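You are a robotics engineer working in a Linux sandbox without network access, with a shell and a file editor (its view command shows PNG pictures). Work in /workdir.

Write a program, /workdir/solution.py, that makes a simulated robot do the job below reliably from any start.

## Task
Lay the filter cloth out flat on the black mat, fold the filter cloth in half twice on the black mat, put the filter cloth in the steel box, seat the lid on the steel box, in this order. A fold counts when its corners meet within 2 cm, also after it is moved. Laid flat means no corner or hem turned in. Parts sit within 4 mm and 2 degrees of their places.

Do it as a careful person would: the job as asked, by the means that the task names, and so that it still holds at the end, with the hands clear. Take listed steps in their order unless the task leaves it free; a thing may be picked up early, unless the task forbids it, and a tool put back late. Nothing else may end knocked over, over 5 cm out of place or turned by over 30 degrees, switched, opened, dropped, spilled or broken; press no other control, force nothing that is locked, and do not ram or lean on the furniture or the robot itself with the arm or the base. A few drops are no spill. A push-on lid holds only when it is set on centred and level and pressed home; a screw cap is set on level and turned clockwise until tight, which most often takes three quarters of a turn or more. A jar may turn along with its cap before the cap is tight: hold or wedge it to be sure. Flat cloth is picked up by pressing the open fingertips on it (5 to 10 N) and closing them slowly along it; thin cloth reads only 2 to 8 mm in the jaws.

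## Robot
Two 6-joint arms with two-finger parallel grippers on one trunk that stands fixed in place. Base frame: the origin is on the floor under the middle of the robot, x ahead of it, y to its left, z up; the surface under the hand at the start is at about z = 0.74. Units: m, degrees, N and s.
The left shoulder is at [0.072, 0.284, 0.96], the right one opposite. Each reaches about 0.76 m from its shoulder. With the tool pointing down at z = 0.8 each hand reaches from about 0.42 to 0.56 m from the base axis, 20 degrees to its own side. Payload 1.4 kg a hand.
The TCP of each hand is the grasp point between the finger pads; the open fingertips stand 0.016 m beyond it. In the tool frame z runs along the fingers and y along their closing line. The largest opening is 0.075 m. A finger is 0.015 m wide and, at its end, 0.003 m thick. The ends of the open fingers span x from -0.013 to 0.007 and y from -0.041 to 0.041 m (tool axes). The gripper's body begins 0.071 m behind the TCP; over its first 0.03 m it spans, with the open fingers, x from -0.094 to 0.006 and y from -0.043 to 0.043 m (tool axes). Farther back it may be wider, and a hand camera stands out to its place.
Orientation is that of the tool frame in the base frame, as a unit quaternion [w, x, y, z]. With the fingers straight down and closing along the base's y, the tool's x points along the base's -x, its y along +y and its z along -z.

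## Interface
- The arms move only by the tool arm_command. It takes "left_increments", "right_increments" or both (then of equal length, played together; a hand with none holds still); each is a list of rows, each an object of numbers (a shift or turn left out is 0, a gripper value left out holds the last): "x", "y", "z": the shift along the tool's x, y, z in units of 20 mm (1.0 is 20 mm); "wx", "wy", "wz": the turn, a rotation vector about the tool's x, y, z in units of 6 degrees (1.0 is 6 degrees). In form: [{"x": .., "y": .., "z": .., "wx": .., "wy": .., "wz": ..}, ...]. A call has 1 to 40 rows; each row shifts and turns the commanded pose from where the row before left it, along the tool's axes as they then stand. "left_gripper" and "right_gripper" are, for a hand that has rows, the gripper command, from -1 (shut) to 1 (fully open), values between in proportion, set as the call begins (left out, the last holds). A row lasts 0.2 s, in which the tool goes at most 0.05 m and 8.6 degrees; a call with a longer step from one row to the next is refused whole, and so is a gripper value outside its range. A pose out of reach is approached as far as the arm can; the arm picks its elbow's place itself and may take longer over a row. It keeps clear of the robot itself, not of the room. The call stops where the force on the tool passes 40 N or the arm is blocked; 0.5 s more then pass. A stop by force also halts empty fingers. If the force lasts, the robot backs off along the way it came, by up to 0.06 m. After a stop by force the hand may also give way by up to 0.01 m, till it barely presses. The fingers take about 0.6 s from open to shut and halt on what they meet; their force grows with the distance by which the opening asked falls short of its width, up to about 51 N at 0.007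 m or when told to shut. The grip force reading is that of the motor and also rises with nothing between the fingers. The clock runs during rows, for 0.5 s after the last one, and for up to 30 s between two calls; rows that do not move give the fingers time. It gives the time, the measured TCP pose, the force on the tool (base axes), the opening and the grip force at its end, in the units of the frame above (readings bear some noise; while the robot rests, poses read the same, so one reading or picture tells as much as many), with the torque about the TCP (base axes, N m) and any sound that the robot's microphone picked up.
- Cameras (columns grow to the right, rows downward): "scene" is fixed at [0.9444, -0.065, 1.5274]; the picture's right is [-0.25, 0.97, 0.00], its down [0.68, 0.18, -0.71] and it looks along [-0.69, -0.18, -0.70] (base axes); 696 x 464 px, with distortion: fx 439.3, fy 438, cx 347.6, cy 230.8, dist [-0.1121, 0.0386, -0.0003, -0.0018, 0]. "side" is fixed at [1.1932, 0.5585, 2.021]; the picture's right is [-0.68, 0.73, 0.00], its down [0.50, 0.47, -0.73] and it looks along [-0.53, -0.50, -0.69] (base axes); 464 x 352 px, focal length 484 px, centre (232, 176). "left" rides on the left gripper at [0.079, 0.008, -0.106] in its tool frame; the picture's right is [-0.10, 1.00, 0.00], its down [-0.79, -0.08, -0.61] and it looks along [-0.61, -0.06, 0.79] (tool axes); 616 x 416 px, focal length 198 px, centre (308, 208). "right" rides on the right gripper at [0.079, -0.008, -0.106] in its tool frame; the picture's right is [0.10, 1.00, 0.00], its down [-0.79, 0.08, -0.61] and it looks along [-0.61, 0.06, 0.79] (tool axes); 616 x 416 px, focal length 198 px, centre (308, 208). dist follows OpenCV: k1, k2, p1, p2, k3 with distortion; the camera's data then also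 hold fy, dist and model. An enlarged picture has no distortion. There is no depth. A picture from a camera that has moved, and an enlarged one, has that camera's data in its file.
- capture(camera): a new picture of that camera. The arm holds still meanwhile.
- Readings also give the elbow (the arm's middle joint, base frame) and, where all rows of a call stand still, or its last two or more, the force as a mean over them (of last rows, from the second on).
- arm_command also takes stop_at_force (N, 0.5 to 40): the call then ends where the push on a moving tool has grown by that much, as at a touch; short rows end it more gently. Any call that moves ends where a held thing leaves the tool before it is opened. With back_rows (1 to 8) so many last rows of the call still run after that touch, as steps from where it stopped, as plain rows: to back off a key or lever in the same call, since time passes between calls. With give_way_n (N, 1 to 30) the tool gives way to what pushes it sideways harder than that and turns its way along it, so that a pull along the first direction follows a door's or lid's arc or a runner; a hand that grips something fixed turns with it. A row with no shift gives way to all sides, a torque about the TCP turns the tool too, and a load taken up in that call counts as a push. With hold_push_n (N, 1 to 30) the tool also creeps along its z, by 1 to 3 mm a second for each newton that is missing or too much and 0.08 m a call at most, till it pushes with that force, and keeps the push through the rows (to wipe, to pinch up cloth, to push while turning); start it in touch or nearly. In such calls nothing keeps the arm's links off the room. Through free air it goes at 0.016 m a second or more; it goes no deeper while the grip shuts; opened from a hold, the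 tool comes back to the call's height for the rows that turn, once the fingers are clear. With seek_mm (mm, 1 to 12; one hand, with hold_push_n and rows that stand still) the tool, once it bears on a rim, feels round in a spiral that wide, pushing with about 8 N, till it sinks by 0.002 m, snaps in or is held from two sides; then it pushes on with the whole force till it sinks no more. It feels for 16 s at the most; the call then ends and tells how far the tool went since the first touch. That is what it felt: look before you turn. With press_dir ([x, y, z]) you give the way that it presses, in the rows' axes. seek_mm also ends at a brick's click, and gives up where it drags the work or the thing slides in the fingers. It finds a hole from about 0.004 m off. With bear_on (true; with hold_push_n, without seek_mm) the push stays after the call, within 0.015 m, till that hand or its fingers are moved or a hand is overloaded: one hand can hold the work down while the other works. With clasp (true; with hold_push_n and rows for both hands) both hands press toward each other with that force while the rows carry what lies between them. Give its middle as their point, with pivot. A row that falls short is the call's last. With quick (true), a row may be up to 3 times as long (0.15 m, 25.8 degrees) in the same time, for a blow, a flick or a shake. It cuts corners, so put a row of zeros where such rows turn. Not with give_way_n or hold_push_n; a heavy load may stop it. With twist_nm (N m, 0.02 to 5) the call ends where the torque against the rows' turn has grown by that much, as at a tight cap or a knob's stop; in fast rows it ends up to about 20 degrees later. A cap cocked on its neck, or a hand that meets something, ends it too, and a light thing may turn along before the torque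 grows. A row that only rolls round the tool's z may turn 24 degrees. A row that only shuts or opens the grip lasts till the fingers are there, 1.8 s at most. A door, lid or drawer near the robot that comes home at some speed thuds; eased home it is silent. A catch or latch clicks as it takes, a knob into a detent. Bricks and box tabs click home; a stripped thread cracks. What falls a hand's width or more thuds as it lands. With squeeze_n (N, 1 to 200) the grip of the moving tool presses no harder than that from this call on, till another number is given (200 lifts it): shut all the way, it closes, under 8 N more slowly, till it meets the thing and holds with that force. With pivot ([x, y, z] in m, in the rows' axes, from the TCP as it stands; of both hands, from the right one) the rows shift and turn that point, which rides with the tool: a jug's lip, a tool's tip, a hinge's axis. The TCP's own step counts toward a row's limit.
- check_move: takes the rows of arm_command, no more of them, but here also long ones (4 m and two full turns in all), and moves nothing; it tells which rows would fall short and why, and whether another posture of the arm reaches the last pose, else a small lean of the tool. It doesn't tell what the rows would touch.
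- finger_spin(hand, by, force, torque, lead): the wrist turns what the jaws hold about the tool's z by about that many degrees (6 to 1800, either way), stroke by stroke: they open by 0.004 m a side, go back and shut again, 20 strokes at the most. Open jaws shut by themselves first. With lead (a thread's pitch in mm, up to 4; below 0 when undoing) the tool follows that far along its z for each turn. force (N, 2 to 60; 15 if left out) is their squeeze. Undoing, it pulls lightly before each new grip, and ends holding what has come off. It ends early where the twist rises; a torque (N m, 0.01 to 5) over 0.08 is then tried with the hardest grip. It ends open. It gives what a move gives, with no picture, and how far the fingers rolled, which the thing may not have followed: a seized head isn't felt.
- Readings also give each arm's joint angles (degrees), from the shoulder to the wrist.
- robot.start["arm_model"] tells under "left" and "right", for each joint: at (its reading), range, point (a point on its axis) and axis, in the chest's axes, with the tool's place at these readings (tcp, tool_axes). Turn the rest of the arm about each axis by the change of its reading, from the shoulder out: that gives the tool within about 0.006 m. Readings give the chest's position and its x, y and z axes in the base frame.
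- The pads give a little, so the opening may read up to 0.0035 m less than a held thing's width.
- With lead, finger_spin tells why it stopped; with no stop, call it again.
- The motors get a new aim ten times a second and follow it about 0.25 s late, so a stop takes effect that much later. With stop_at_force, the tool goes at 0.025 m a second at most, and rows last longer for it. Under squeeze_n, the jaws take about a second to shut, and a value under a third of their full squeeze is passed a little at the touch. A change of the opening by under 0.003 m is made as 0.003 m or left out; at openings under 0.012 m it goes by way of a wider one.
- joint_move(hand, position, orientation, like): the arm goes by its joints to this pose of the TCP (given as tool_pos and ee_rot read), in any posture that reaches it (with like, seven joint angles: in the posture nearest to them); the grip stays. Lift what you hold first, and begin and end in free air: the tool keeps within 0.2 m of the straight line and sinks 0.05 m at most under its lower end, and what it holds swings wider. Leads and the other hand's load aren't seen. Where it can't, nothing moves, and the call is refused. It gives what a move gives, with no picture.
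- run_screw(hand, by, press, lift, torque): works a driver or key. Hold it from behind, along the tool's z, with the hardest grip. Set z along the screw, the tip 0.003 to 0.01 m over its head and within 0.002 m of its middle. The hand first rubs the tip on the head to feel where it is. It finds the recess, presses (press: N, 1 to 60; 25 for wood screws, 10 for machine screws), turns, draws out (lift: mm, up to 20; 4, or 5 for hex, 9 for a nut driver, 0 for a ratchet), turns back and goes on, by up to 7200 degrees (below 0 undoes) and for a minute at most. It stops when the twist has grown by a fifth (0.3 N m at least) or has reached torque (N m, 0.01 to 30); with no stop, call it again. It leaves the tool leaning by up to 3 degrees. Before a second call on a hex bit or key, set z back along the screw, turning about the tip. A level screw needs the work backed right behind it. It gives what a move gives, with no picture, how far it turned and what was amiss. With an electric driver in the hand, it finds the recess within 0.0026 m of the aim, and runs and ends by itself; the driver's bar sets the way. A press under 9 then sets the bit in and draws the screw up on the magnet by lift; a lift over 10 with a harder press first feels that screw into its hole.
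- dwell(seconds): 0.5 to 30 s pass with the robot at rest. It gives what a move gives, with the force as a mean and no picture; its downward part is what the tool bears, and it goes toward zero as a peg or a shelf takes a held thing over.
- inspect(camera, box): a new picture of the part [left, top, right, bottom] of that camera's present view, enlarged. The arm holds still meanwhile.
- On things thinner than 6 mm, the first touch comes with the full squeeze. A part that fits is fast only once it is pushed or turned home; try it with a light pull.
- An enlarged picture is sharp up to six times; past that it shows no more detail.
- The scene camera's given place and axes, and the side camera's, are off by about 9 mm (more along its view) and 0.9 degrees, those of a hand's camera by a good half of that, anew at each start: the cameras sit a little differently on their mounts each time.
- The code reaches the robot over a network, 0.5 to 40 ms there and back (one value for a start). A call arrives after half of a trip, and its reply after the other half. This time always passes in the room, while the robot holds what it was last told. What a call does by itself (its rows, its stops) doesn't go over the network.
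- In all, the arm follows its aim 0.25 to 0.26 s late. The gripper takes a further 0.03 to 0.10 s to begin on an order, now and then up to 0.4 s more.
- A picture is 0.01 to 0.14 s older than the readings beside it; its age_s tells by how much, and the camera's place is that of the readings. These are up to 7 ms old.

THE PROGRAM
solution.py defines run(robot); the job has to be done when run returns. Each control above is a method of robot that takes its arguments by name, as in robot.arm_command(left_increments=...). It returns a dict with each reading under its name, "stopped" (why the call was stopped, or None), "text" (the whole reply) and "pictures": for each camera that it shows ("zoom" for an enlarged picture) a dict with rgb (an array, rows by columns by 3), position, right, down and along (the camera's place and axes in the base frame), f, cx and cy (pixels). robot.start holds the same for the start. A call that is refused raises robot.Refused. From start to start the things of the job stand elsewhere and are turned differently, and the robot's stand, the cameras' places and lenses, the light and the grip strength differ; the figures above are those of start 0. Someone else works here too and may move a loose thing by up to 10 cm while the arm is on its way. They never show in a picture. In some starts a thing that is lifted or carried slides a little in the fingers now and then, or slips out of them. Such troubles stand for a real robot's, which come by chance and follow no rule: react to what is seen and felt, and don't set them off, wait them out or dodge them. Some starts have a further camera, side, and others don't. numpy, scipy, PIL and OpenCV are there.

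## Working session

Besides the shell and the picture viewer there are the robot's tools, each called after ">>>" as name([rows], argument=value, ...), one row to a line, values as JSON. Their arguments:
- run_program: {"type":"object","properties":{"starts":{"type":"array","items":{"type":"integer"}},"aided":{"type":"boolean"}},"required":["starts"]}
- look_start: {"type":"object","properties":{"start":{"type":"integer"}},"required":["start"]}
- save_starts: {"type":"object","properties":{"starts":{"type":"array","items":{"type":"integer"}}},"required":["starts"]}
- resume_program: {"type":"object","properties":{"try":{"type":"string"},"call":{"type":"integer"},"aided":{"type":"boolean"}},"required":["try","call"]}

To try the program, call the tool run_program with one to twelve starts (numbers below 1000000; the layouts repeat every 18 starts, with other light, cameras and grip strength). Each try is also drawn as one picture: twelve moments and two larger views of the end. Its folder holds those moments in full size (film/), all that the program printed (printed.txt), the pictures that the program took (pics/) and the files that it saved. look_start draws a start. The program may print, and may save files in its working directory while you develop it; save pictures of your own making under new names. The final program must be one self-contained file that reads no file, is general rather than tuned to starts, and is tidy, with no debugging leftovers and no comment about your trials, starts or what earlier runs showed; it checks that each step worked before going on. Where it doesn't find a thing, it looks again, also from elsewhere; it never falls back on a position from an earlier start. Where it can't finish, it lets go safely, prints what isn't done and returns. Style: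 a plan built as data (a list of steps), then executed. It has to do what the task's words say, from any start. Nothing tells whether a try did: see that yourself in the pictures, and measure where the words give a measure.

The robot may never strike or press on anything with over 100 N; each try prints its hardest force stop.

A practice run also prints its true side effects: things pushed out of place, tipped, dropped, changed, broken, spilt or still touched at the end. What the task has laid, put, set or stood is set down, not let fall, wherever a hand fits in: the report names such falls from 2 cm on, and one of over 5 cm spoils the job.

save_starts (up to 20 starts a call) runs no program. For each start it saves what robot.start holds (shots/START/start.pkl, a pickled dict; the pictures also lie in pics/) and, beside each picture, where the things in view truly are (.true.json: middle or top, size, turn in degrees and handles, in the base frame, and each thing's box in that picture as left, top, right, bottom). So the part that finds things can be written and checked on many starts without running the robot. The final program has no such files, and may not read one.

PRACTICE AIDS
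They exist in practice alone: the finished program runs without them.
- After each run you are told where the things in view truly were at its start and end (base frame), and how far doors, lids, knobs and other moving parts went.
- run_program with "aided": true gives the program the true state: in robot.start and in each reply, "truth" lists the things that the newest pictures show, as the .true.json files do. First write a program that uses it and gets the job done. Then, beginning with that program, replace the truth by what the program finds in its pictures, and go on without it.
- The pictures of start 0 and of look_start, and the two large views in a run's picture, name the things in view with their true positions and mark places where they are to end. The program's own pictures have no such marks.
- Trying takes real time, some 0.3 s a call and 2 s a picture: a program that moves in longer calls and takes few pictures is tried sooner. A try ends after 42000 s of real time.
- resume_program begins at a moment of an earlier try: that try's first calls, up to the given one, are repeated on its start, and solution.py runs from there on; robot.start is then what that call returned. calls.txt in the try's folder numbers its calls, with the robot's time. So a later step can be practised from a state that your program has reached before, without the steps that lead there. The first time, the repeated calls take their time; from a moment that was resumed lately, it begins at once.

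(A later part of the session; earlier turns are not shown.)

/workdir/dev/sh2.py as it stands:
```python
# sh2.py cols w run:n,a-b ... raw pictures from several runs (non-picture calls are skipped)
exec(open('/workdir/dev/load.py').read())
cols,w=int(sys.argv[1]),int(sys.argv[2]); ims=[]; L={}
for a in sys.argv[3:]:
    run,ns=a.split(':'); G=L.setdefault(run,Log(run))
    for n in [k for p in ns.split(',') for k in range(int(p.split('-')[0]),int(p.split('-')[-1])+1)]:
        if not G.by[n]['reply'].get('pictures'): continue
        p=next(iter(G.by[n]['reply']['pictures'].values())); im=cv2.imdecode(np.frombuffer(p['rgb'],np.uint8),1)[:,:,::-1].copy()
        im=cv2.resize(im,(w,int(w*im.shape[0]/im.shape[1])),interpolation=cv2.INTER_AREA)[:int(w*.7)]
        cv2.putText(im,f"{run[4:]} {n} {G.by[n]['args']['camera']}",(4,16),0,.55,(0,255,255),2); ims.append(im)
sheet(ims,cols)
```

View /workdir/dev/t.png

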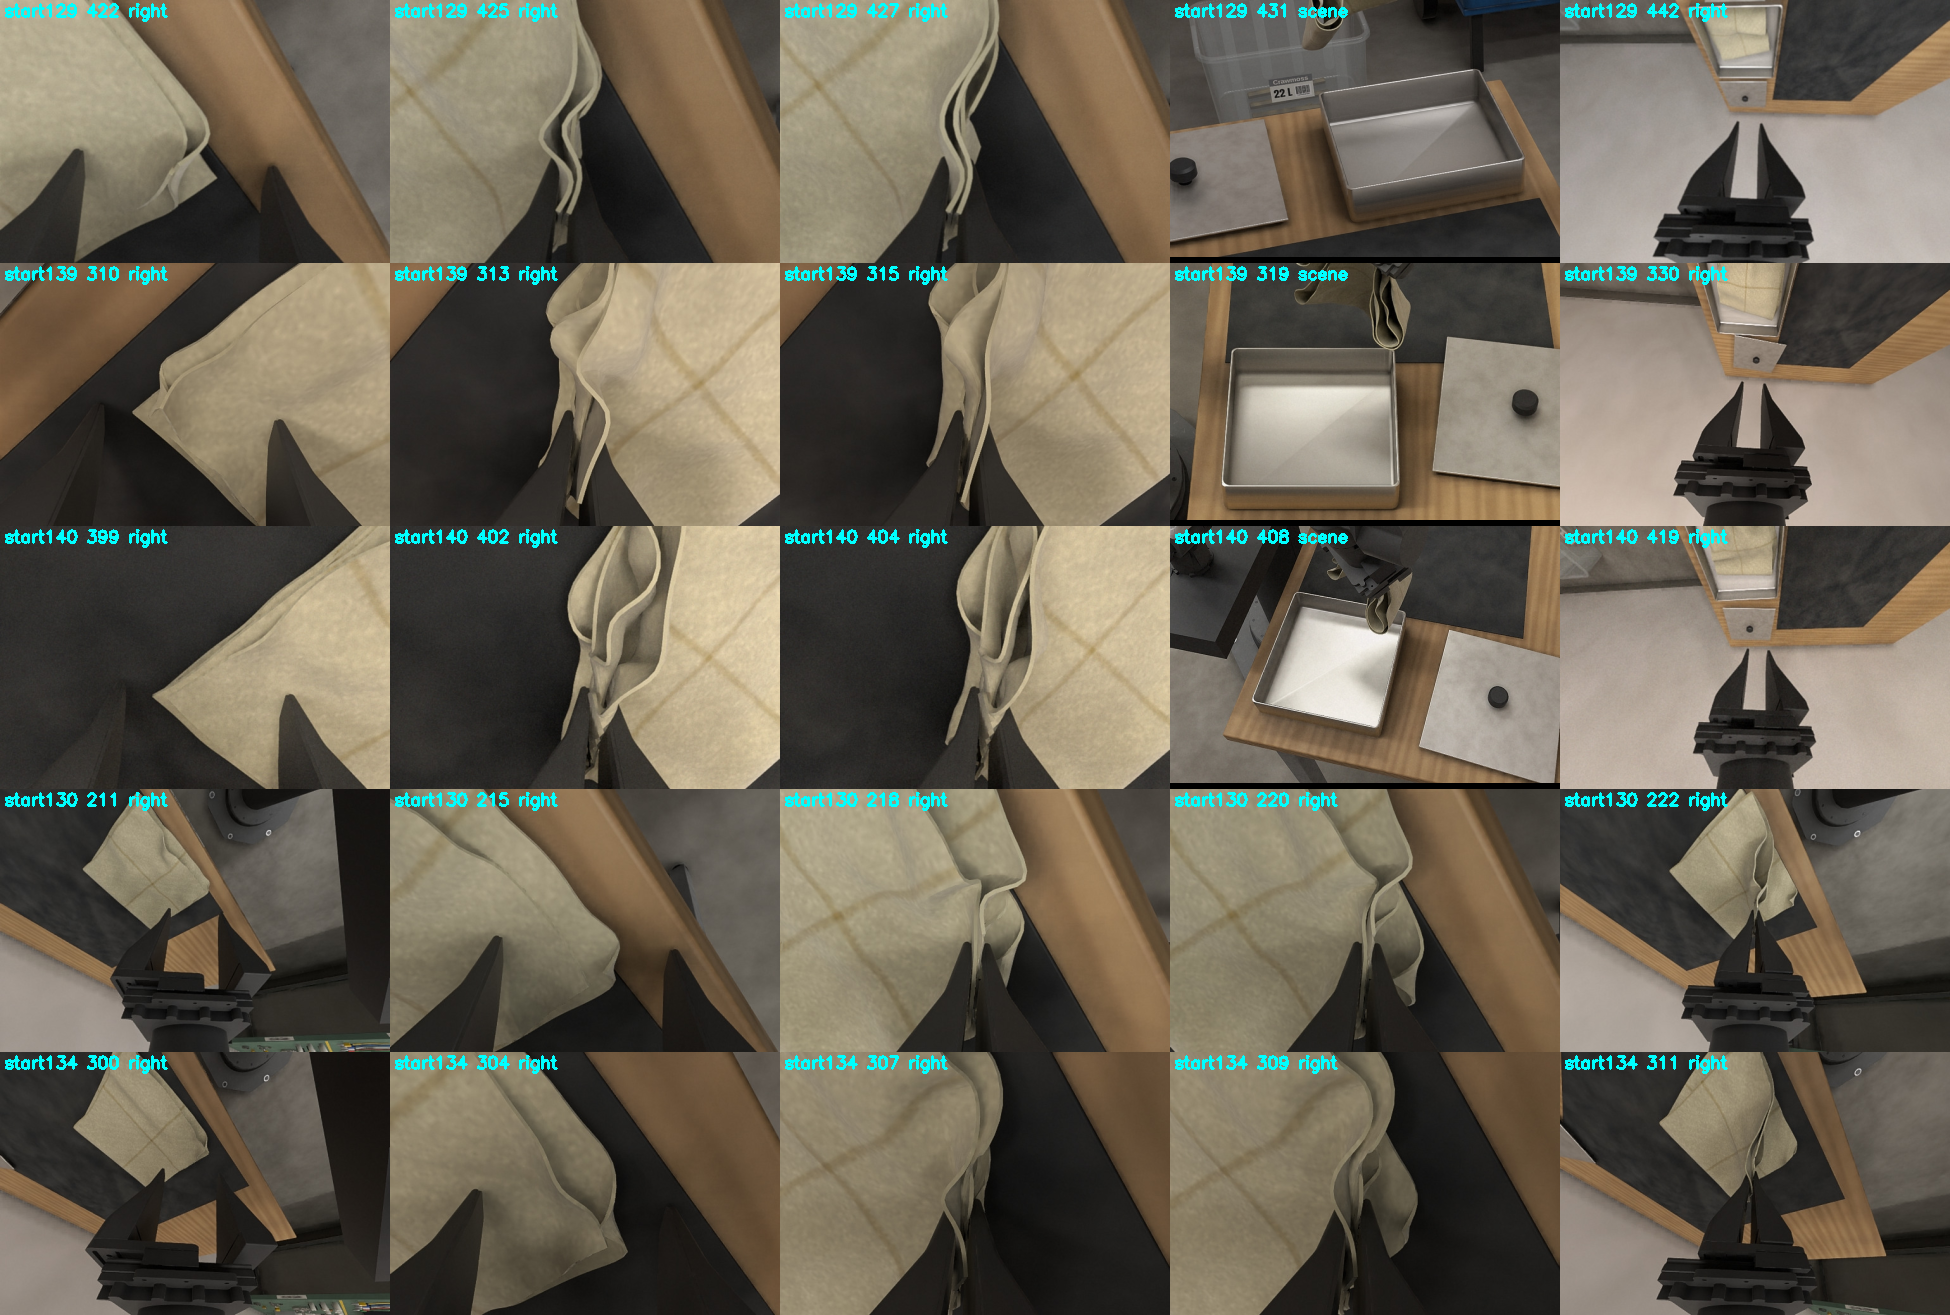

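```bash
cd /workdir; cat src/j_lid.py; for r in 135 142 129; do echo "# $r"; awk '/#### seat/{p=1} p' runs/039_start$r/notes.txt | grep -v "== area" | cut -c1-200 | head -34; done
```

```text
# ---------------------------------------------------------------- the lid

LID_WEIGHT = 4.0
KNOB_BITE = 0.012
KNOB_WIDTHS = (0.024, 0.036)
CARRY_HEIGHT = LID_ON_BOX + 0.028
SEATING_SHY = 0.0035
NUDGE = 0.008
FINGER_FRONT = 0.006


def overhead_pose(hand, square, ahead):
    """A pose from which the hand's camera looks down on the square, so far ahead of its middle."""
    way = hand.outward(square.middle)
    facing = way + np.pi / 2 + wrap(square.yaw - way, np.pi / 2)
    axes = grip_axes(facing, rad(20), facing - rad(120))
    camera = at(square.middle + ahead * direction(facing), square.height + 0.39)
    return hand.reach(camera + axes @ (TCP_TO_TIP - hand.survey.mount[hand.name][0]), axes)


def knob_joints(hand, lid, axes, back=0.0, rise=0.0):
    return hand.joints(at(lid.middle, lid.height + KNOB_MIDDLE + rise) + (KNOB_BITE - back) * axes[:, 2], axes)


def knob_axes(hand, lid, goals):
    """The most upright axes with which the hand holds the knob both here and at the goals."""
    for elbow, intrusion in ((ELBOW_SPARE + rad(5), 0.0), (ELBOW_SPARE, 0.0), (0.0, 0.0), (0.0, 0.006), (0.0, 0.012)):
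        for tilt in rad(np.arange(0, 53, 2)):
            for swing in rad([0, 15, -15, 30, -30]):
                axes = grip_axes(hand.outward(lid.middle) + swing, tilt)
                poses = (knob_joints(hand, place, about_z(wrap(place.yaw - lid.yaw, np.pi / 2)) @ axes, rise=rise)
                         for place in [lid] + goals for rise in (0.004, CARRY_HEIGHT - place.height))
                if all(q[2] > elbow and hand.can_take(q, intrusion) for q in poses):
                    return axes
    raise Failed('the lid is out of reach')


class Carried:
    """The lid in a hand, as it was last seen."""

    def __init__(self, hand, lid):
        self.hand = hand
        self.fix(lid)

    def fix(self, lid):
        tip, axes = self.hand.pose()
        level = turn(np.r_[left_of(lid.slope), 0])
        self.lid = lid
        self.offset, self.axes = level @ (tip - at(lid.middle, lid.height)), level @ axes

    def joints(self, xy, height, yaw):
        turned = about_z(wrap(yaw - self.lid.yaw, np.pi / 2))
        return self.hand.joints(at(xy, height) + turned @ self.offset, turned @ self.axes)

    def expected(self):
        """Where the lid is now, if it has not slid."""
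        tip, axes = self.hand.pose()
        turned = axes @ self.axes.T
        middle = tip - turned @ self.offset
        return Square(middle, self.lid.yaw + heading(turned[:, 0]), LID_HALF, middle[2] - MAT_Z, -turned[:2, 2])

    def held(self):
        return KNOB_WIDTHS[0] < self.hand.width < KNOB_WIDTHS[1]

    def move(self, rig, stops, speed, **extras):
        went = rig.line({self.hand: [self.joints(*stop) for stop in stops]}, speed, **extras)
        if not went or not self.held():
            raise Failed('the lid met something' if self.held() else 'the lid is not in the hand')

    def look(self, views):
        """Learn from these pictures how the lid has slid in the hand."""
        lid = self.expected()
        near = 2.0 * (norm(SEARCH_GRID.xy - lid.middle, axis=-1) < 0.025)
        seen = fit_lid(views, lid) or fit_lid(views, search_square(
            views, LID_HALF, lid.height, lid.yaw + rad(np.arange(-15, 16, 3)), near)[0])
        stage_lid('carried', lid, seen)
        self.fix(seen or lid)
        return self.expected()

    def set_down(self, rig, place):
        """Carry the lid to this place on the table, lower it and let it go."""
        now = self.expected()
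        self.move(rig, [(now.middle, CARRY_HEIGHT, now.yaw), (place.middle, CARRY_HEIGHT, place.yaw),
                        (place.middle, LID_ON_TABLE + 0.015, place.yaw)], 0.12)
        self.move(rig, [(place.middle, LID_ON_TABLE, place.yaw)], 0.03)
        leave_knob(rig)


def take_lid(job, goals):
    """Grip the knob and lift the lid clear of the box's rim."""
    rig, hand, lid = job.rig, job.rig.right, job.lid
    for name in ('lid', 'knob', 'box') if lid.height > BOX_RIM - 0.01 else ('lid', 'knob'):
        rig.obstacles.pop(name, None)
    axes, rise = knob_axes(hand, lid, goals), 0.0 if lid.half else 0.004
    note('knob tilt', round(np.degrees(np.arccos(-axes[2, 2]))))
    rig.travel({hand: knob_joints(hand, lid, axes, 0.05, 0.03), rig.left: watch_pose(rig.left, goals[0].middle)},
               openings={hand: 0.065})
    if lid.half:
        views = rig.close_views([rig.left], [at(lid.middle, lid.height)], 0.17) + [rig.glance(hand)]
        lid = fit_lid(views, lid)
        stage_lid('before grip', job.lid, lid)
        if lid is None:
            job.lid = find_lid(views, job.box) or job.lid
            raise Failed('the lid is no longer where it was')
    if not rig.line({hand: [knob_joints(hand, lid, axes, back, rise + 0.1 * back) for back in (0.03, 0)]}, speed=0.07):
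        raise Failed('the fingers met the lid')
    rig.settle([hand], 0.002)
    rig.grip({hand: 0.0}, rows=4, squeeze_n=200)
    closing = unit(axes[:2, 1])
    middle = lid.middle + ((hand.tip[:2] - lid.middle) @ closing) * closing
    job.carried = carried = Carried(hand, Square(middle, lid.yaw, LID_HALF, lid.height))
    carried.move(rig, [(middle, lid.height + 0.002, lid.yaw)], 0.05)
    hand.burden = LID_WEIGHT
    carried.move(rig, [(middle, lid.height + 0.015, lid.yaw), (middle, CARRY_HEIGHT + 6 * rise, lid.yaw)], 0.1)
    return carried


def draw_back(rig, hand):
    tip, axes = hand.pose()
    rig.line({hand: [hand.reach(tip - 0.035 * axes[:, 2] + 0.03 * UP, axes, hand.q)]}, speed=0.12)


def leave_knob(rig):
    hand = rig.right
    hand.burden = 0.0
    rig.play({hand: [hand.q]})
    rig.grip({hand: 0.06}, rows=3)
    draw_back(rig, hand)


def parking_place(job):
    """A place on the table behind the box, clear of the mat."""
    behind = max(job.box.corners()[:, 0].max() + LID_HALF + 0.03, np.clip(job.lid.middle[0], 0.135, 0.18))
    return Square((behind, -0.34), 0.0, LID_HALF, LID_ON_TABLE)


def lid_aside(job):
    site = Square(job.site.middle, heading(job.site.ahead), CLOTH_SIDE / 2)
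    corners = job.lid.corners()
    return site.outside(np.linspace(corners, np.roll(corners, 1, 0), 20)).min() > 0.022


def park_lid(job):
    place = parking_place(job)
    take_lid(job, [place]).set_down(job.rig, place)


def bring_over_box(job, carried, beside):
    """Measure the box with the lid held beside it, and carry the lid over it; again if the box moves meanwhile."""
    rig, last = job.rig, None
    for _ in range(3):
        carried.move(rig, [(beside.middle, CARRY_HEIGHT, beside.yaw)], 0.15)
        views = rig.close_views([rig.left], [at(job.box.middle, BOX_RIM), at(beside.middle, BOX_RIM)], 0.19)
        lid = carried.look(views)
        box = fit_box(hide(views, lid), job.box) or find_box(views, lid)
        stage_box('beside', box)
        if box is None:
            break
        job.box = box
        carried.move(rig, [(box.middle, CARRY_HEIGHT, box.yaw)], 0.12)
        views = rig.close_views([rig.left], [at(box.middle, BOX_RIM)], 0.15)
        under = fit_box(hide(views, carried.look(views)), box)
        stage_box('under lid', under)
        if any(other and norm(other.middle - box.middle) < most for other, most in ((under, 0.012), (last, 0.003))):
            return box
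        last = box
    raise Failed('the box is not where it was')


def nudge(rig, hand, way, length):
    """Move the fingertips so far this level way, pushing harder where they fall short."""
    push, end = np.r_[way, 0], hand.tip + length * np.r_[way, 0]
    goal = hand.shifted(hand.q, end)
    for force in (1, 2, 3, 4.5):
        rig.line({hand: [goal]}, speed=0.025, loads={hand: hand.bearing(force * push)})
        note('   nudged', force, np.array([(end - hand.tip) @ push, (end - hand.tip) @ np.r_[left_of(way), 0], end[2] - hand.tip[2]]))
        if (end - hand.tip) @ push < 0.002:
            break


def seat_lid(job):
    """Set the lid down a little short of its place, and nudge it sideways and then ahead, so that its lip drops in."""
    rig, hand, box = job.rig, job.rig.right, job.box
    beside = Square(box.middle + [0.19, 0], box.yaw, LID_HALF, CARRY_HEIGHT)
    carried = take_lid(job, [Square(box.middle, box.yaw, LID_HALF, LID_ON_BOX), beside])
    box = bring_over_box(job, carried, beside)
    facing = heading(-hand.pose()[1][:, 0])
    ahead = direction(facing + wrap(box.yaw - facing, np.pi / 2))
    aside = left_of(ahead) * (-1) ** job.tries[seat_lid]
    aim = box.middle - SEATING_SHY * (ahead + aside)
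    carried.move(rig, [(aim, LID_ON_BOX + 0.013, box.yaw)], 0.05, rows=3)
    rig.settle([hand], 0.0012, 3)
    carried.move(rig, [(aim, LID_ON_BOX + 0.003, box.yaw)], 0.02)
    hand.burden = 0.0
    rig.play({hand: [hand.q]})
    stage_lid('unloaded', carried.expected(), None, aim)
    (tip, axes), knob, play = hand.pose(), carried.expected().middle, 0.005
    rig.grip({hand: 2 * (KNOB_RADIUS + play)}, rows=3)
    stage_lid('let go', carried.expected(), None, aim)
    nudge(rig, hand, aside, play + NUDGE)
    stage_lid('nudged aside', carried.expected(), None, aim)
    knob = at(knob + max((hand.tip - tip)[:2] @ aside - play, 0) * aside, LID_ON_BOX + KNOB_MIDDLE + 0.002)
    behind = knob - (KNOB_RADIUS + FINGER_FRONT + 0.012) * np.r_[ahead, 0]
    ready = hand.reach(behind, axes, hand.q)
    rig.line({hand: [ready]}, speed=0.06, openings={hand: 0.06})
    rig.grip({hand: 0.013}, rows=2)
    stage_lid('behind', carried.expected(), None, aim)
    nudge(rig, hand, ahead, (behind - hand.tip)[:2] @ ahead + 0.012 + NUDGE)
    stage_lid('nudged ahead', carried.expected(), None, aim)
    rig.line({hand: [ready]}, speed=0.08)
    draw_back(rig, hand)


def seated(job):
    """Whether the lid lies level on the rim, and no part of the rim shows beside it from above."""
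    rig, lid = job.rig, job.lid
    if not lid.half or lid.height < BOX_RIM or norm(lid.middle - job.box.middle) > 0.03:
        return False
    above = []
    for ahead in (-0.01, 0.06):
        rig.travel({rig.right: overhead_pose(rig.right, lid, ahead)})
        above.append(rig.zoom(rig.look('right'), [at(lid.middle, lid.height)], 0.14))
    lid = fit_lid(rig.close_views([rig.left], [at(lid.middle, lid.height)], 0.14) + above, lid)
    stage_lid('END', job.lid, lid)
    return (lid is not None and lid.height < LID_ON_BOX + 0.0018 and norm(lid.slope) < rad(0.85)
            and not any([rim_shows(view, lid) for view in above]))
# 135
[270 319s] #### seat the lid on the box 1
[270 319s] knob tilt 50
[276 324s]    before grip | true-box [300.  76.] 22.0d z-43.0 tilt 1 | thought [ 1.  -0.2] 0.4d z-0.1 sl[0.1 0.5] | seen [ 1.  -0.5] 0.4d z-0.2 sl[-0.   0.4]
[287 335s]    carried | true-box [188.   2.] 0.0d z24.0 tilt 1 | thought [ 2.4 -2.9] -0.0d z0.1 sl[ 0.2 -0.1] | seen [-0.7 -1. ] 0.3d z-1.0 sl[1.  0.8]
[287 335s]    beside [-1.5 -1.6] 0.2d z0.0 sl[-0.  0.]
[292 338s]    carried | true-box [-1. -2.] -2.0d z28.0 tilt 1 | thought [-0.7  1.6] 2.0d z0.4 sl[0.  0.1] | seen [-0.9 -2.2] 0.0d z-0.0 sl[-0.1 -0.2]
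[292 338s]    under lid [ 0.1 -1.8] -0.2d z-0.2 sl[-0. -0.]
[297 343s]    unloaded | true-box [-5.  5.] 0.0d z6.0 tilt 0 | thought [-1.7 -3.2] -0.2d z-1.8 sl[0.3 0.4] | aim [-5, 2] box [-100, -317]
[299 344s]    let go | true-box [-5.  4.] 0.0d z6.0 tilt 2 | thought [-2.8 -3.1] -0.2d z-2.6 sl[0.2 0.3] | aim [-5, 2] box [-100, -317]
[300 346s]    nudged 1 [0, 0, 1]
[301 346s]    nudged aside | true-box [-5. -2.] 0.0d z3.0 tilt 2 | thought [-3.  -9.8] -2.3d z-0.7 sl[0.  0.2] | aim [-5, 2] box [-100, -317]
[304 348s]    behind | true-box [-5. -2.] 0.0d z3.0 tilt 2 | thought [-54.6  -4.8] 0.1d z-1.5 sl[-0.6  0.2] | aim [-5, 2] box [-100, -317]
[305 350s]    nudged 1 [-5, -2, -5]
[306 350s]    nudged ahead | true-box [-2. -2.] 0.0d z3.0 tilt 2 | thought [-27.5  -3. ] -0.3d z3.4 sl[1.3 0.4] | aim [-5, 2] box [-100, -317]
[313 356s] knob [591, 511, 822, 952, 952]
[323 364s]    END | true-box [-2. -2.] 0.0d z3.0 tilt 2 | thought [-0.1 -0.6] -0.2d z0.3 sl[-1.6 -0.1] | seen [ 0.  -0.4] -0.2d z0.3 sl[-1.5 -0.2]
[323 364s] #### seat the lid on the box 2
[323 364s] knob tilt 24
[329 369s]    before grip | true-box [-2. -2.] 0.0d z3.0 tilt 2 | thought [-0.1 -0.6] -0.2d z0.3 sl[-1.6 -0.1] | seen [ 0.  -0.7] -0.2d z0.3 sl[-1.5 -0.1]
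[339 378s]    carried | true-box [193.  -1.] -4.0d z29.0 tilt 0 | thought [-0.9 -2.7] 4.4d z4.5 sl[0.7 0.1] | seen [ 0.6 -0.9] 0.2d z-0.7 sl[0.3 0.4]
[339 378s]    beside [-1.3 -1.7] 0.2d z0.2 sl[-0. -0.]
[344 382s]    carried | true-box [-2. -3.] -1.0d z28.0 tilt 1 | thought [1.  2.1] 1.2d z-1.3 sl[-0.3 -0. ] | seen [-1.3 -2.4] 0.1d z0.6 sl[-1.1 -0.3]
[344 382s]    under lid [ 0.1 -2. ] -0.1d z-0.2 sl[-0. -0.]
[351 388s]    unloaded | true-box [-10.  -1.] 0.0d z2.0 tilt 1 | thought [-0.8 -3.6] -0.0d z-1.5 sl[-0.6 -0.1] | aim [-5, -5] box [-100, -317]
[353 390s]    let go | true-box [-10.  -1.] 0.0d z0.0 tilt 0 | thought [-0.8 -3.6] -0.0d z0.5 sl[-0.6 -0.1] | aim [-5, -5] box [-100, -317]
[354 391s]    nudged 1 [3, 0, 0]
[355 392s]    nudged 2 [2, 1, 0]
[356 392s]    nudged aside | true-box [-11.   2.] 0.0d z0.0 tilt 0 | thought [0.9 3.6] 1.6d z0.8 sl[-0.5  0.2] | aim [-5, -6] box [-100, -316]
[359 395s]    behind | true-box [-11.   2.] 0.0d z0.0 tilt 0 | thought [-44.1  -8.1] -0.5d z5.6 sl[-1.2 -0.2] | aim [-5, -6] box [-100, -316]
[360 397s]    nudged 1 [-5, 2, -5]
[361 397s]    nudged ahead | true-box [-10.   2.] 0.0d z0.0 tilt 0 | thought [-15.1 -10.4] -1.0d z10.4 sl[ 1.7 -0.1] | aim [-5, -6] box [-100, -316]
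[368 402s]    THINGS lid [ 0.2 -1. ] -0.1d z0.2 sl[ 0.  -0.1] 0.105 box [-1.3 -2.7] 0.2d z0.2 sl[-0. -0.]
[378 409s]    END | true-box [-10.   2.] 0.0d z0.0 tilt 0 | thought [ 0.2 -1. ] -0.1d z0.2 sl[ 0.  -0.1] | seen [ 0.4 -1.3] -0.1d z0.3 sl[-0. -0.]
[378 409s]    ridges 0.810 None 0.003 0.000
# 142
[400 421s] #### seat the lid on the box 1
[400 421s] knob tilt 42
[406 426s]    before grip | true-box [256.  24.] -13.0d z-43.0 tilt 1 | thought [ 0.6 -0.2] 0.2d z-0.0 sl[-0.1  0. ] | seen [ 0.5 -0.4] 0.2d z0.6 sl[ 0.2 -0.2]
[417 437s]    carried | true-box [191.   2.] 1.0d z17.0 tilt 1 | thought [ 0.9 -3.8] -0.9d z3.7 sl[-0.6 -0.6] | seen [ 1.9 -2. ] -0.6d z1.9 sl[-0.7 -0.8]
[417 437s]    beside [ 0.1 -1.1] 0.1d z0.8 sl[-0. -0.]
[422 440s]    carried | true-box [1. 1.] 0.0d z28.0 tilt 1 | thought [-0.4 -0.9] 0.2d z-2.2 sl[-0.3  0.3] | seen [-0.4 -1.3] 0.4d z0.4 sl[-0.4  0.9]
[422 440s]    under lid [-0.3 -0.9] 0.0d z0.2 sl[-0.  0.]
[429 447s]    unloaded | true-box [-5.  3.] 0.0d z6.0 tilt 0 | thought [0.3 0.6] 0.4d z-1.7 sl[ 0.1 -0.1] | aim [-3, 2] box [-100, -317]
[431 449s]    let go | true-box [-4.  2.] 0.0d z6.0 tilt 2 | thought [-0.7  0.6] 0.2d z-1.1 sl[ 0.1 -0.2] | aim [-3, 2] box [-100, -317]
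[432 451s]    nudged 1 [1, 1, 2]
[433 451s]    nudged aside | true-box [-5. -2.] 0.0d z3.0 tilt 2 | thought [-0.7 -7.2] -1.9d z0.0 sl[-0.1 -0.7] | aim [-3, 2] box [-100, -317]
[436 454s]    behind | true-box [-5. -2.] 0.0d z3.0 tilt 2 | thought [-43.3   2.7] 0.3d z5.5 sl[-0.6 -0.7] | aim [-3, 2] box [-100, -317]
[437 455s]    nudged 1 [-6, -3, -7]
[438 455s]    nudged ahead | true-box [-2. -2.] 0.0d z3.0 tilt 2 | thought [-19.4   5.3] 1.7d z11.7 sl[ 1.1 -0.7] | aim [-3, 2] box [-100, -317]
[445 461s] knob [750, 737, 938, 938, 938]
[455 470s]    END | true-box [-2. -2.] 0.0d z3.0 tilt 2 | thought [ 0.4 -0.8] -0.0d z0.9 sl[-1.3 -0.2] | seen [ 0.1 -0.3] 0.0d z0.7 sl[-1.5 -0.2]
[455 470s] #### seat the lid on the box 2
[455 470s] knob tilt 24
[461 475s]    before grip | true-box [-2. -2.] 0.0d z3.0 tilt 2 | thought [ 0.4 -0.8] -0.0d z0.9 sl[-1.3 -0.2] | seen [ 0.5 -1.3] 0.1d z0.9 sl[-1.5 -0.6]
[471 485s]    carried | true-box [191.  -2.] 0.0d z31.0 tilt 2 | thought [-0.2  0.1] -0.1d z0.3 sl[ 0.1 -0.6] | seen [ 0.9 -0.3] -0.2d z-0.8 sl[-1.4 -0.6]
[471 485s]    beside [ 0.1 -0.6] -0.1d z0.8 sl[-0.  0.]
[476 488s]    carried | true-box [-1.  5.] 1.0d z26.0 tilt 2 | thought [ 1.  -3.6] -0.6d z-0.1 sl[-0.9 -0.4] | seen [-0.5 -2. ] -0.2d z0.4 sl[-3.  -1.1]
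[476 488s]    under lid [-0.9 -0.5] -0.0d z0.1 sl[-0.  0.]
[483 495s]    unloaded | true-box [-6. -4.] -1.0d z6.0 tilt 0 | thought [-0.1 -1.7] 1.0d z-1.7 sl[-0.6 -0.3] | aim [-3, -4] box [-100, -318]
[485 497s]    let go | true-box [-5. -4.] 0.0d z6.0 tilt 2 | thought [-0.7 -1.5] 0.1d z-1.1 sl[-0.5 -0.5] | aim [-3, -4] box [-100, -318]
[486 499s]    nudged 1 [-1, -3, 3]
[487 499s]    nudged aside | true-box [-4.  1.] 0.0d z3.0 tilt 2 | thought [-5.2  7.4] 2.2d z-1.0 sl[-1.3 -0.2] | aim [-3, -4] box [-100, -318]
[490 502s]    behind | true-box [-4.  1.] 0.0d z3.0 tilt 2 | thought [-47.9   7.5] -0.2d z4.2 sl[-2.  -0.2] | aim [-3, -4] box [-100, -318]
[491 504s]    nudged 1 [-1, 0, -2]
[492 504s]    nudged ahead | true-box [-1.  1.] 0.0d z3.0 tilt 2 | thought [-23.1   7.3] 0.8d z5.7 sl[-0.4 -0.8] | aim [-3, -4] box [-100, -318]
[509 516s]    END | true-box [-1.  1.] 0.0d z3.0 tilt 2 | thought [-0.2 -0.5] -0.3d z0.5 sl[-1.6 -0.3] | seen [-0.2 -0.1] -0.3d z0.7 sl[-1.6 -0.2]
[509 516s] #### seat the lid on the box 3
[509 516s] knob tilt 24
[515 521s]    before grip | true-box [-1.  1.] 0.0d z3.0 tilt 2 | thought [-0.2 -0.5] -0.3d z0.5 sl[-1.6 -0.3] | seen [ 0. -1.] -0.1d z0.7 sl[-1.5 -0.4]
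# 129
[444 520s] #### seat the lid on the box 1
[444 520s] knob tilt 48
[450 524s]    before grip | true-box [276. -22.] 0.0d z-44.0 tilt 0 | thought [ 0.6 -3. ] 0.4d z-1.7 sl[ 0.2 -0.5] | seen [0.5 1.5] 0.5d z1.5 sl[ 0.2 -0.7]
[461 535s]    carried | true-box [192.  -6.] -1.0d z20.0 tilt 0 | thought [1.3 2.5] 0.9d z4.5 sl[0.1 0.3] | seen [-0.5  3. ] 0.2d z2.2 sl[-0.2  0.2]
[461 535s]    beside [ 0.3 -1.6] -0.4d z0.2 sl[-0. -0.]
[466 538s]    carried | true-box [ 4. -2.] 0.0d z29.0 tilt 0 | thought [-0.7 -2.2] -0.4d z-0.4 sl[ 0.1 -0.2] | seen [-1.  -6.7] -0.2d z-3.6 sl[-0. -0.]
[466 538s]    under lid [-0.  -1.2] 0.2d z0.1 sl[-0.  0.]
[473 545s]    unloaded | true-box [-2.  8.] 0.0d z4.0 tilt 1 | thought [-0.9 -4.7] -0.5d z-5.4 sl[-0.1  0.4] | aim [-1, 2] box [-102, -317]
[475 546s]    let go | true-box [-2.  8.] 0.0d z0.0 tilt 0 | thought [-1.8 -5.2] -0.6d z-1.8 sl[-0.3  0.3] | aim [-1, 2] box [-102, -317]
[476 548s]    nudged 1 [2, -2, 0]
[477 549s]    nudged 2 [0, -2, -1]
[478 549s]    nudged aside | true-box [-1.  7.] 0.0d z0.0 tilt 0 | thought [  0. -15.] -2.2d z-0.7 sl[0.2 0.2] | aim [0, 4] box [-103, -319]
[481 552s]    behind | true-box [-1.  7.] 0.0d z0.0 tilt 0 | thought [-49.6  -9.9] -0.2d z1.1 sl[-1.3  0.6] | aim [2, 5] box [-105, -320]
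[482 554s]    nudged 1 [-5, 4, -6]
[483 554s]    nudged ahead | true-box [1. 8.] 0.0d z0.0 tilt 0 | thought [-24.8 -14. ] 0.2d z7.2 sl[0.7 0.2] | aim [-2, 6] box [-101, -321]
[490 559s] knob [806, 792, 938, 938, 938]
[500 568s]    END | true-box [1. 8.] 0.0d z0.0 tilt 0 | thought [ 0.8 -0.1] 0.2d z0.8 sl[ 0.5 -0.5] | seen [ 0.8 -0.6] -0.1d z0.8 sl[ 0.2 -0.4]
[500 568s]    ridges 0.000 None 0.000 0.790
[500 568s]    ridges 0.000 0.000 0.000 None
[500 568s] #### seat the lid on the box 2
[500 568s] knob tilt 26
[506 573s]    before grip | true-box [1. 8.] 0.0d z0.0 tilt 0 | thought [ 0.8 -0.1] 0.2d z0.8 sl[ 0.5 -0.5] | seen [ 0.9 -1.1] 0.0d z0.3 sl[ 0.3 -0.4]
[515 582s]    carried | true-box [195.   1.] 0.0d z33.0 tilt 0 | thought [0.1 0.8] -0.2d z1.7 sl[ 0.9 -0.1] | seen [2.1 0.2] -0.3d z0.8 sl[ 0.9 -0.3]
[515 582s]    beside [ 0.3 -1.3] -0.6d z0.0 sl[-0. -0.]
[520 585s]    carried | true-box [0. 0.] 0.0d z24.0 tilt 0 | thought [ 2.2 -2.4] -0.4d z1.0 sl[-0.   0.1] | seen [-0.5 -3. ] -0.6d z-0.3 sl[-0.7 -0. ]
[520 585s]    under lid [-0.7 -0.6] -0.1d z0.0 sl[-0.  0.]
[527 592s]    unloaded | true-box [-2. -5.] 0.0d z5.0 tilt 1 | thought [ 0.  -4.6] -0.3d z-1.9 sl[ 0.4 -1. ] | aim [-3, -5] box [-101, -321]
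[529 594s]    let go | true-box [-1. -5.] 0.0d z3.0 tilt 2 | thought [-1.2 -3.8] -0.2d z-0.0 sl[ 0.3 -1. ] | aim [-3, -5] box [-101, -321]
[530 595s]    nudged 1 [-1, -1, 2]
[531 595s]    nudged aside | true-box [-1.  0.] 0.0d z0.0 tilt 0 | thought [-2.1  5. ] 1.8d z1.0 sl[-0.1 -0.1] | aim [-3, -5] box [-101, -321]
[534 598s]    behind | true-box [-1.  0.] 0.0d z0.0 tilt 0 | thought [-43.7  -1.1] 0.2d z7.4 sl[ 0.1 -1. ] | aim [-3, -5] box [-101, -321]
[535 600s]    nudged 1 [-4, 3, -5]
[536 600s]    nudged ahead | true-box [2. 0.] 0.0d z0.0 tilt 0 | thought [-20.6  -4.9] 0.6d z11.6 sl[ 2.5 -1.6] | aim [-3, -5] box [-101, -321]
[553 612s]    END | true-box [2. 0.] 0.0d z0.0 tilt 0 | thought [-0.  -1.8] -0.0d z0.0 sl[ 0.4 -0.2] | seen [ 0.3 -0.9] -0.1d z0.8 sl[ 0.  -0.2]
```

```bash
cd /workdir; grep -E "####|TIP|== area|held|mended|taut" runs/039_start134/notes.txt | awk -F'[][ ]' '$2>410' | cut -c1-170 | sed 's/open \(.....\) top ...../\1/' | head -120
```

```text
[413 487s] == area 0.0998 0.950 [[-204, 162, 1], [-191, -116, 7], [120, -138, 1], [108, 173, 9]] D [278, 311, 312, 312, 416, 442]
[413 487s] #### spread the cloth out 9
[425 503s]    held Scoop l sw0 op34 st1.3 ld0 sl0.85 | w20 z12 pinch 25 tool [[7, 1, -10]]
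[426 503s]    held Scoop r sw0 op34 st1.3 ld0 sl0.85 | w17 z6 pinch 23 tool [[5, -1, -1]]
[429 509s] taut 0.295 flips [np.True_, np.True_] [-2, -1]
[441 522s] == area 0.1035 0.980 [[122, 175, 21], [120, -123, 1], [-191, -139, 7], [-193, 170, 7]] D [299, 309, 311, 315, 429, 444]
[445 522s]    TIP 442 4 [-199, 177] [730, -683] own 3 in 9.0 z 7.0 blunt 11.7 [5, 2, 3, 3]
[449 522s]    TIP 446 4 [125, 184] [-679, -734] own 0 in 9.1 z 21.0 blunt 12.9 [0, -1, 2, 1]
[453 522s]    TIP 450 4 [133, -132] [-767, 641] own 1 in 15.3 z 1.0 blunt 9.8 [3, 11, 9, 12]
[457 522s]    TIP 454 4 [-190, -144] [703, 711] own 2 in 3.2 z 7.0 blunt 6.8 [1, 6, 0, 4]
[457 522s] #### lay its corners flat 2
[467 539s]    held TipScoop l sw0 op34 st1.3 ld0 sl0.85 | w19 z16 pinch 23 tool [[-2, 0, -5]]
[469 543s]    mended l w19 z21 pinch 23 tool [[-1, 0, -5]]
[478 550s] == area 0.1043 0.990 [[118, 180, 19], [118, -122, 1], [-191, -139, 7], [-200, 172, 1]] D [303, 310, 311, 319, 433, 444]
[482 550s]    TIP 479 4 [-207, 175] [765, -644] own 3 in 7.2 z 1.0 blunt 8.4 [14, 6, 4, 6]
[486 550s]    TIP 483 4 [121, 187] [-677, -736] own 0 in 7.3 z 19.0 blunt 10.5 [-1, -1, 2, 1]
[490 550s]    TIP 487 4 [131, -131] [-763, 646] own 1 in 15.8 z 1.0 blunt 8.8 [8, 14, 10, 11]
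[494 550s]    TIP 491 4 [-191, -144] [709, 705] own 2 in 3.1 z 7.0 blunt 6.7 [1, 4, 0, 4]
[494 550s] #### lay its corners flat 3
[509 572s]    held Scoop l sw0 op34 st1.3 ld0 sl0.85 | w19 z14 pinch 25 tool [[4, 1, -16]]
[510 572s]    held Scoop r sw0 op34 st1.3 ld0 sl0.85 | w24 z13 pinch 22 tool [[-6, 0, 0]]
[513 578s] taut 0.295 flips [np.True_, np.True_] [-2, -5]
[525 591s] == area 0.1037 0.980 [[-199, 170, 1], [-188, -133, 3], [116, -158, 1], [121, 154, 9]] D [303, 305, 312, 320, 422, 455]
[529 591s]    TIP 526 4 [-197, 169] [698, -716] own 0 in -2.4 z 1.0 blunt 0.0 [7, 0, 0, 1]
[533 591s]    TIP 530 4 [125, 158] [-738, -675] own 3 in 6.1 z 9.0 blunt 8.4 [2, 0, 6, 2]
[537 591s]    TIP 534 4 [118, -156] [-726, 688] own 2 in -0.4 z 1.0 blunt 1.4 [2, 2, 3, 1]
[541 591s]    TIP 538 4 [-205, -156] [736, 677] own 1 in 28.0 z 3.0 blunt 22.0 [17, 17, 10, 18]
[541 591s] #### lay its corners flat 4
[551 609s]    held TipScoop r sw0 op34 st1.3 ld0 sl0.85 | w20 z16 pinch 23 tool [[-3, -2, -6]]
[553 613s]    mended r w19 z22 pinch 23 tool [[-3, -2, -6]]
[562 620s] == area 0.1047 0.990 [[-200, 168, 1], [-193, -138, 6], [115, -159, 1], [120, 154, 9]] D [306, 309, 313, 320, 428, 454]
[566 620s]    TIP 563 4 [-198, 167] [686, -728] own 0 in -1.7 z 1.0 blunt 0.0 [8, 0, 1, 1]
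[570 620s]    TIP 567 4 [124, 159] [-735, -678] own 3 in 6.3 z 9.0 blunt 8.6 [2, 0, 6, 3]
[574 620s]    TIP 571 4 [116, -157] [-726, 687] own 2 in -0.2 z 1.0 blunt 1.5 [3, 2, 3, 0]
[578 620s]    TIP 575 4 [-208, -156] [750, 661] own 1 in 23.0 z 6.0 blunt 13.9 [12, 15, 10, 12]
[578 620s] #### lay its corners flat 5
[588 637s]    held TipScoop r sw0 op34 st1.3 ld0 sl0.85 | w20 z15 pinch 22 tool [[1, -2, -6]]
[590 641s]    mended r w19 z22 pinch 22 tool [[0, -2, -6]]
[599 648s] == area 0.1049 0.990 [[-205, 163, 1], [-200, -144, 7], [108, -166, 1], [114, 149, 10]] D [307, 309, 315, 319, 429, 454]
[603 648s]    TIP 600 4 [-204, 162] [693, -721] own 0 in -1.6 z 1.0 blunt 0.0 [6, 0, 0, 0]
[607 648s]    TIP 604 4 [118, 154] [-728, -686] own 3 in 6.4 z 10.0 blunt 8.0 [2, 0, 7, 3]
[611 648s]    TIP 608 4 [110, -163] [-725, 689] own 2 in -0.7 z 1.0 blunt 0.8 [3, 2, 3, 0]
[615 648s]    TIP 612 4 [-215, -163] [751, 660] own 1 in 23.4 z 7.0 blunt 14.4 [12, 12, 10, 12]
[615 648s] #### lay its corners flat 6
[627 666s]    held Scoop l sw0 op34 st1.3 ld0 sl0.85 | w20 z9 pinch 27 tool [[3, 1, -12]]
[628 666s]    held Scoop r sw0 op34 st1.3 ld0 sl0.85 | w20 z5 pinch 24 tool [[8, 1, -3]]
[631 672s] taut 0.292 flips [np.True_, np.True_] [2, -1]
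[643 685s] == area 0.1040 0.990 [[132, 172, 5], [107, -134, 1], [-200, -138, 8], [-191, 172, 1]] D [307, 307, 310, 323, 427, 454]
[647 685s]    TIP 644 4 [-194, 179] [698, -716] own 3 in 6.5 z 1.0 blunt 7.4 [4, 4, 3, 4]
[651 685s]    TIP 648 4 [131, 172] [-715, -699] own 0 in -0.9 z 5.0 blunt 1.6 [-1, 0, 0, 0]
[655 685s]    TIP 652 4 [119, -146] [-721, 693] own 1 in 17.5 z 1.0 blunt 9.3 [4, 11, 10, 12]
[659 685s]    TIP 656 4 [-199, -141] [734, 680] own 2 in 1.6 z 8.0 blunt 5.4 [2, 5, 0, 3]
[659 685s] #### lay its corners flat 7
[671 703s]    held Scoop l sw0 op34 st1.3 ld0 sl0.85 | w17 z17 pinch 25 tool [[1, 2, -9]]
[672 703s]    held Scoop r sw0 op34 st1.3 ld0 sl0.85 | w22 z11 pinch 23 tool [[8, 0, -2]]
[675 709s] taut 0.292 flips [np.True_, np.True_] [1, -1]
[687 722s] == area 0.1051 1.000 [[-195, 167, 2], [-169, -133, 6], [134, -151, 1], [125, 162, 13]] D [301, 304, 313, 320, 417, 458]
[691 722s]    TIP 688 4 [-192, 167] [720, -694] own 0 in -1.7 z 2.0 blunt 0.0 [4, 0, 1, 0]
[695 722s]    TIP 692 4 [128, 172] [-680, -733] own 3 in 9.6 z 13.0 blunt 10.1 [6, 0, 7, 4]
[699 722s]    TIP 696 4 [136, -150] [-735, 678] own 2 in 0.6 z 1.0 blunt 2.9 [5, 2, 3, 0]
[703 722s]    TIP 700 4 [-191, -158] [705, 709] own 1 in 33.3 z 6.0 blunt 22.0 [19, 20, 17, 19]
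[703 722s] #### lay its corners flat 8
[713 739s]    held TipScoop r sw0 op34 st1.3 ld0 sl0.85 | w20 z16 pinch 22 tool [[-1, -2, -4]]
[715 743s]    mended r w20 z20 pinch 22 tool [[-2, -2, -4]]
[724 750s] == area 0.1049 1.000 [[-198, 163, 1], [-180, -143, 9], [129, -155, 1], [120, 156, 14]] D [307, 309, 311, 318, 424, 456]
[728 750s]    TIP 725 4 [-196, 163] [717, -697] own 0 in -1.7 z 1.0 blunt 0.0 [7, 1, 1, 1]
[732 750s]    TIP 729 4 [125, 166] [-700, -715] own 3 in 11.0 z 14.0 blunt 10.5 [6, 2, 10, 5]
[736 750s]    TIP 733 4 [129, -154] [-727, 686] own 2 in -0.1 z 1.0 blunt 2.2 [4, 3, 2, 1]
[740 750s]    TIP 737 4 [-195, -160] [723, 691] own 1 in 22.1 z 9.0 blunt 16.2 [11, 13, 10, 12]
[740 750s] #### lay its corners flat 9
[750 767s]    held TipScoop r sw0 op34 st1.3 ld0 sl0.85 | w19 z16 pinch 23 tool [[2, -2, -6]]
[752 771s]    mended r w19 z23 pinch 23 tool [[1, -2, -7]]
[761 778s] == area 0.1048 0.990 [[-203, 158, 1], [-188, -149, 9], [121, -160, 1], [115, 150, 14]] D [307, 309, 310, 318, 426, 454]
[765 778s]    TIP 762 4 [-200, 158] [708, -706] own 0 in -1.7 z 1.0 blunt 0.0 [7, 0, 1, 1]
[769 778s]    TIP 766 4 [120, 160] [-705, -709] own 3 in 10.7 z 14.0 blunt 10.8 [6, 1, 10, 5]
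[773 778s]    TIP 770 4 [122, -161] [-717, 697] own 2 in 1.1 z 1.0 blunt 2.8 [5, 3, 3, 1]
[777 778s]    TIP 774 4 [-201, -163] [725, 688] own 1 in 19.2 z 9.0 blunt 12.4 [11, 13, 10, 12]
[777 778s] #### lay its corners flat 10
[789 795s]    held Scoop l sw0 op34 st1.3 ld0 sl0.85 | w24 z7 pinch 26 tool [[1, 2, -11]]
[790 795s]    held Scoop r sw0 op34 st1.3 ld0 sl0.85 | w17 z7 pinch 23 tool [[9, 0, -3]]
[793 801s] taut 0.289 flips [np.True_, np.True_] [0, -1]
[805 814s] == area 0.1049 1.000 [[126, 193, 2], [130, -117, 1], [-179, -144, 9], [-193, 167, 6]] D [310, 310, 311, 320, 430, 455]
[809 814s]    TIP 806 4 [-199, 177] [764, -645] own 3 in 11.3 z 6.0 blunt 11.8 [7, 6, 5, 4]
[813 814s]    TIP 810 4 [125, 194] [-661, -751] own 0 in 0.4 z 2.0 blunt 1.3 [1, 2, 0, 2]
[817 814s]    TIP 814 4 [145, -129] [-767, 642] own 1 in 19.3 z 1.0 blunt 12.3 [12, 13, 11, 11]
[821 814s]    TIP 818 4 [-180, -147] [658, 753] own 2 in 2.9 z 9.0 blunt 7.9 [0, 5, 0, 3]
[821 814s] #### lay its corners flat 11
[833 832s]    held Scoop l sw0 op34 st1.3 ld0 sl0.85 | w19 z13 pinch 24 tool [[11, -1, -1]]
[834 832s]    held Scoop r sw0 op34 st1.3 ld0 sl0.85 | w24 z12 pinch 22 tool [[1, 1, -5]]
[837 838s] taut 0.293 flips [np.True_, np.True_] [-4, -5]
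[849 852s] == area 0.1046 0.980 [[-191, 159, 5], [-177, -139, 3], [127, -161, 1], [124, 155, 10]] D [298, 305, 315, 316, 421, 451]
[853 852s]    TIP 850 4 [-191, 159] [718, -696] own 0 in -0.0 z 5.0 blunt 0.3 [2, 1, 2, 0]
[857 852s]    TIP 854 4 [127, 165] [-689, -724] own 3 in 9.6 z 10.0 blunt 9.4 [5, 0, 9, 4]
[861 852s]    TIP 858 4 [129, -157] [-727, 687] own 2 in -1.6 z 1.0 blunt 2.1 [3, 2, 2, 0]
[865 852s]    TIP 862 4 [-194, -162] [706, 708] own 1 in 28.4 z 3.0 blunt 22.0 [18, 17, 15, 19]
```

```bash
cd /workdir; python3 dev/sh2.py 6 320 039_start134:451-453,496,497,505-510 039_start134:539-541,543,547-553,576-578,701-703,705,709-715 | tail -1
```

```text
(no output)
```

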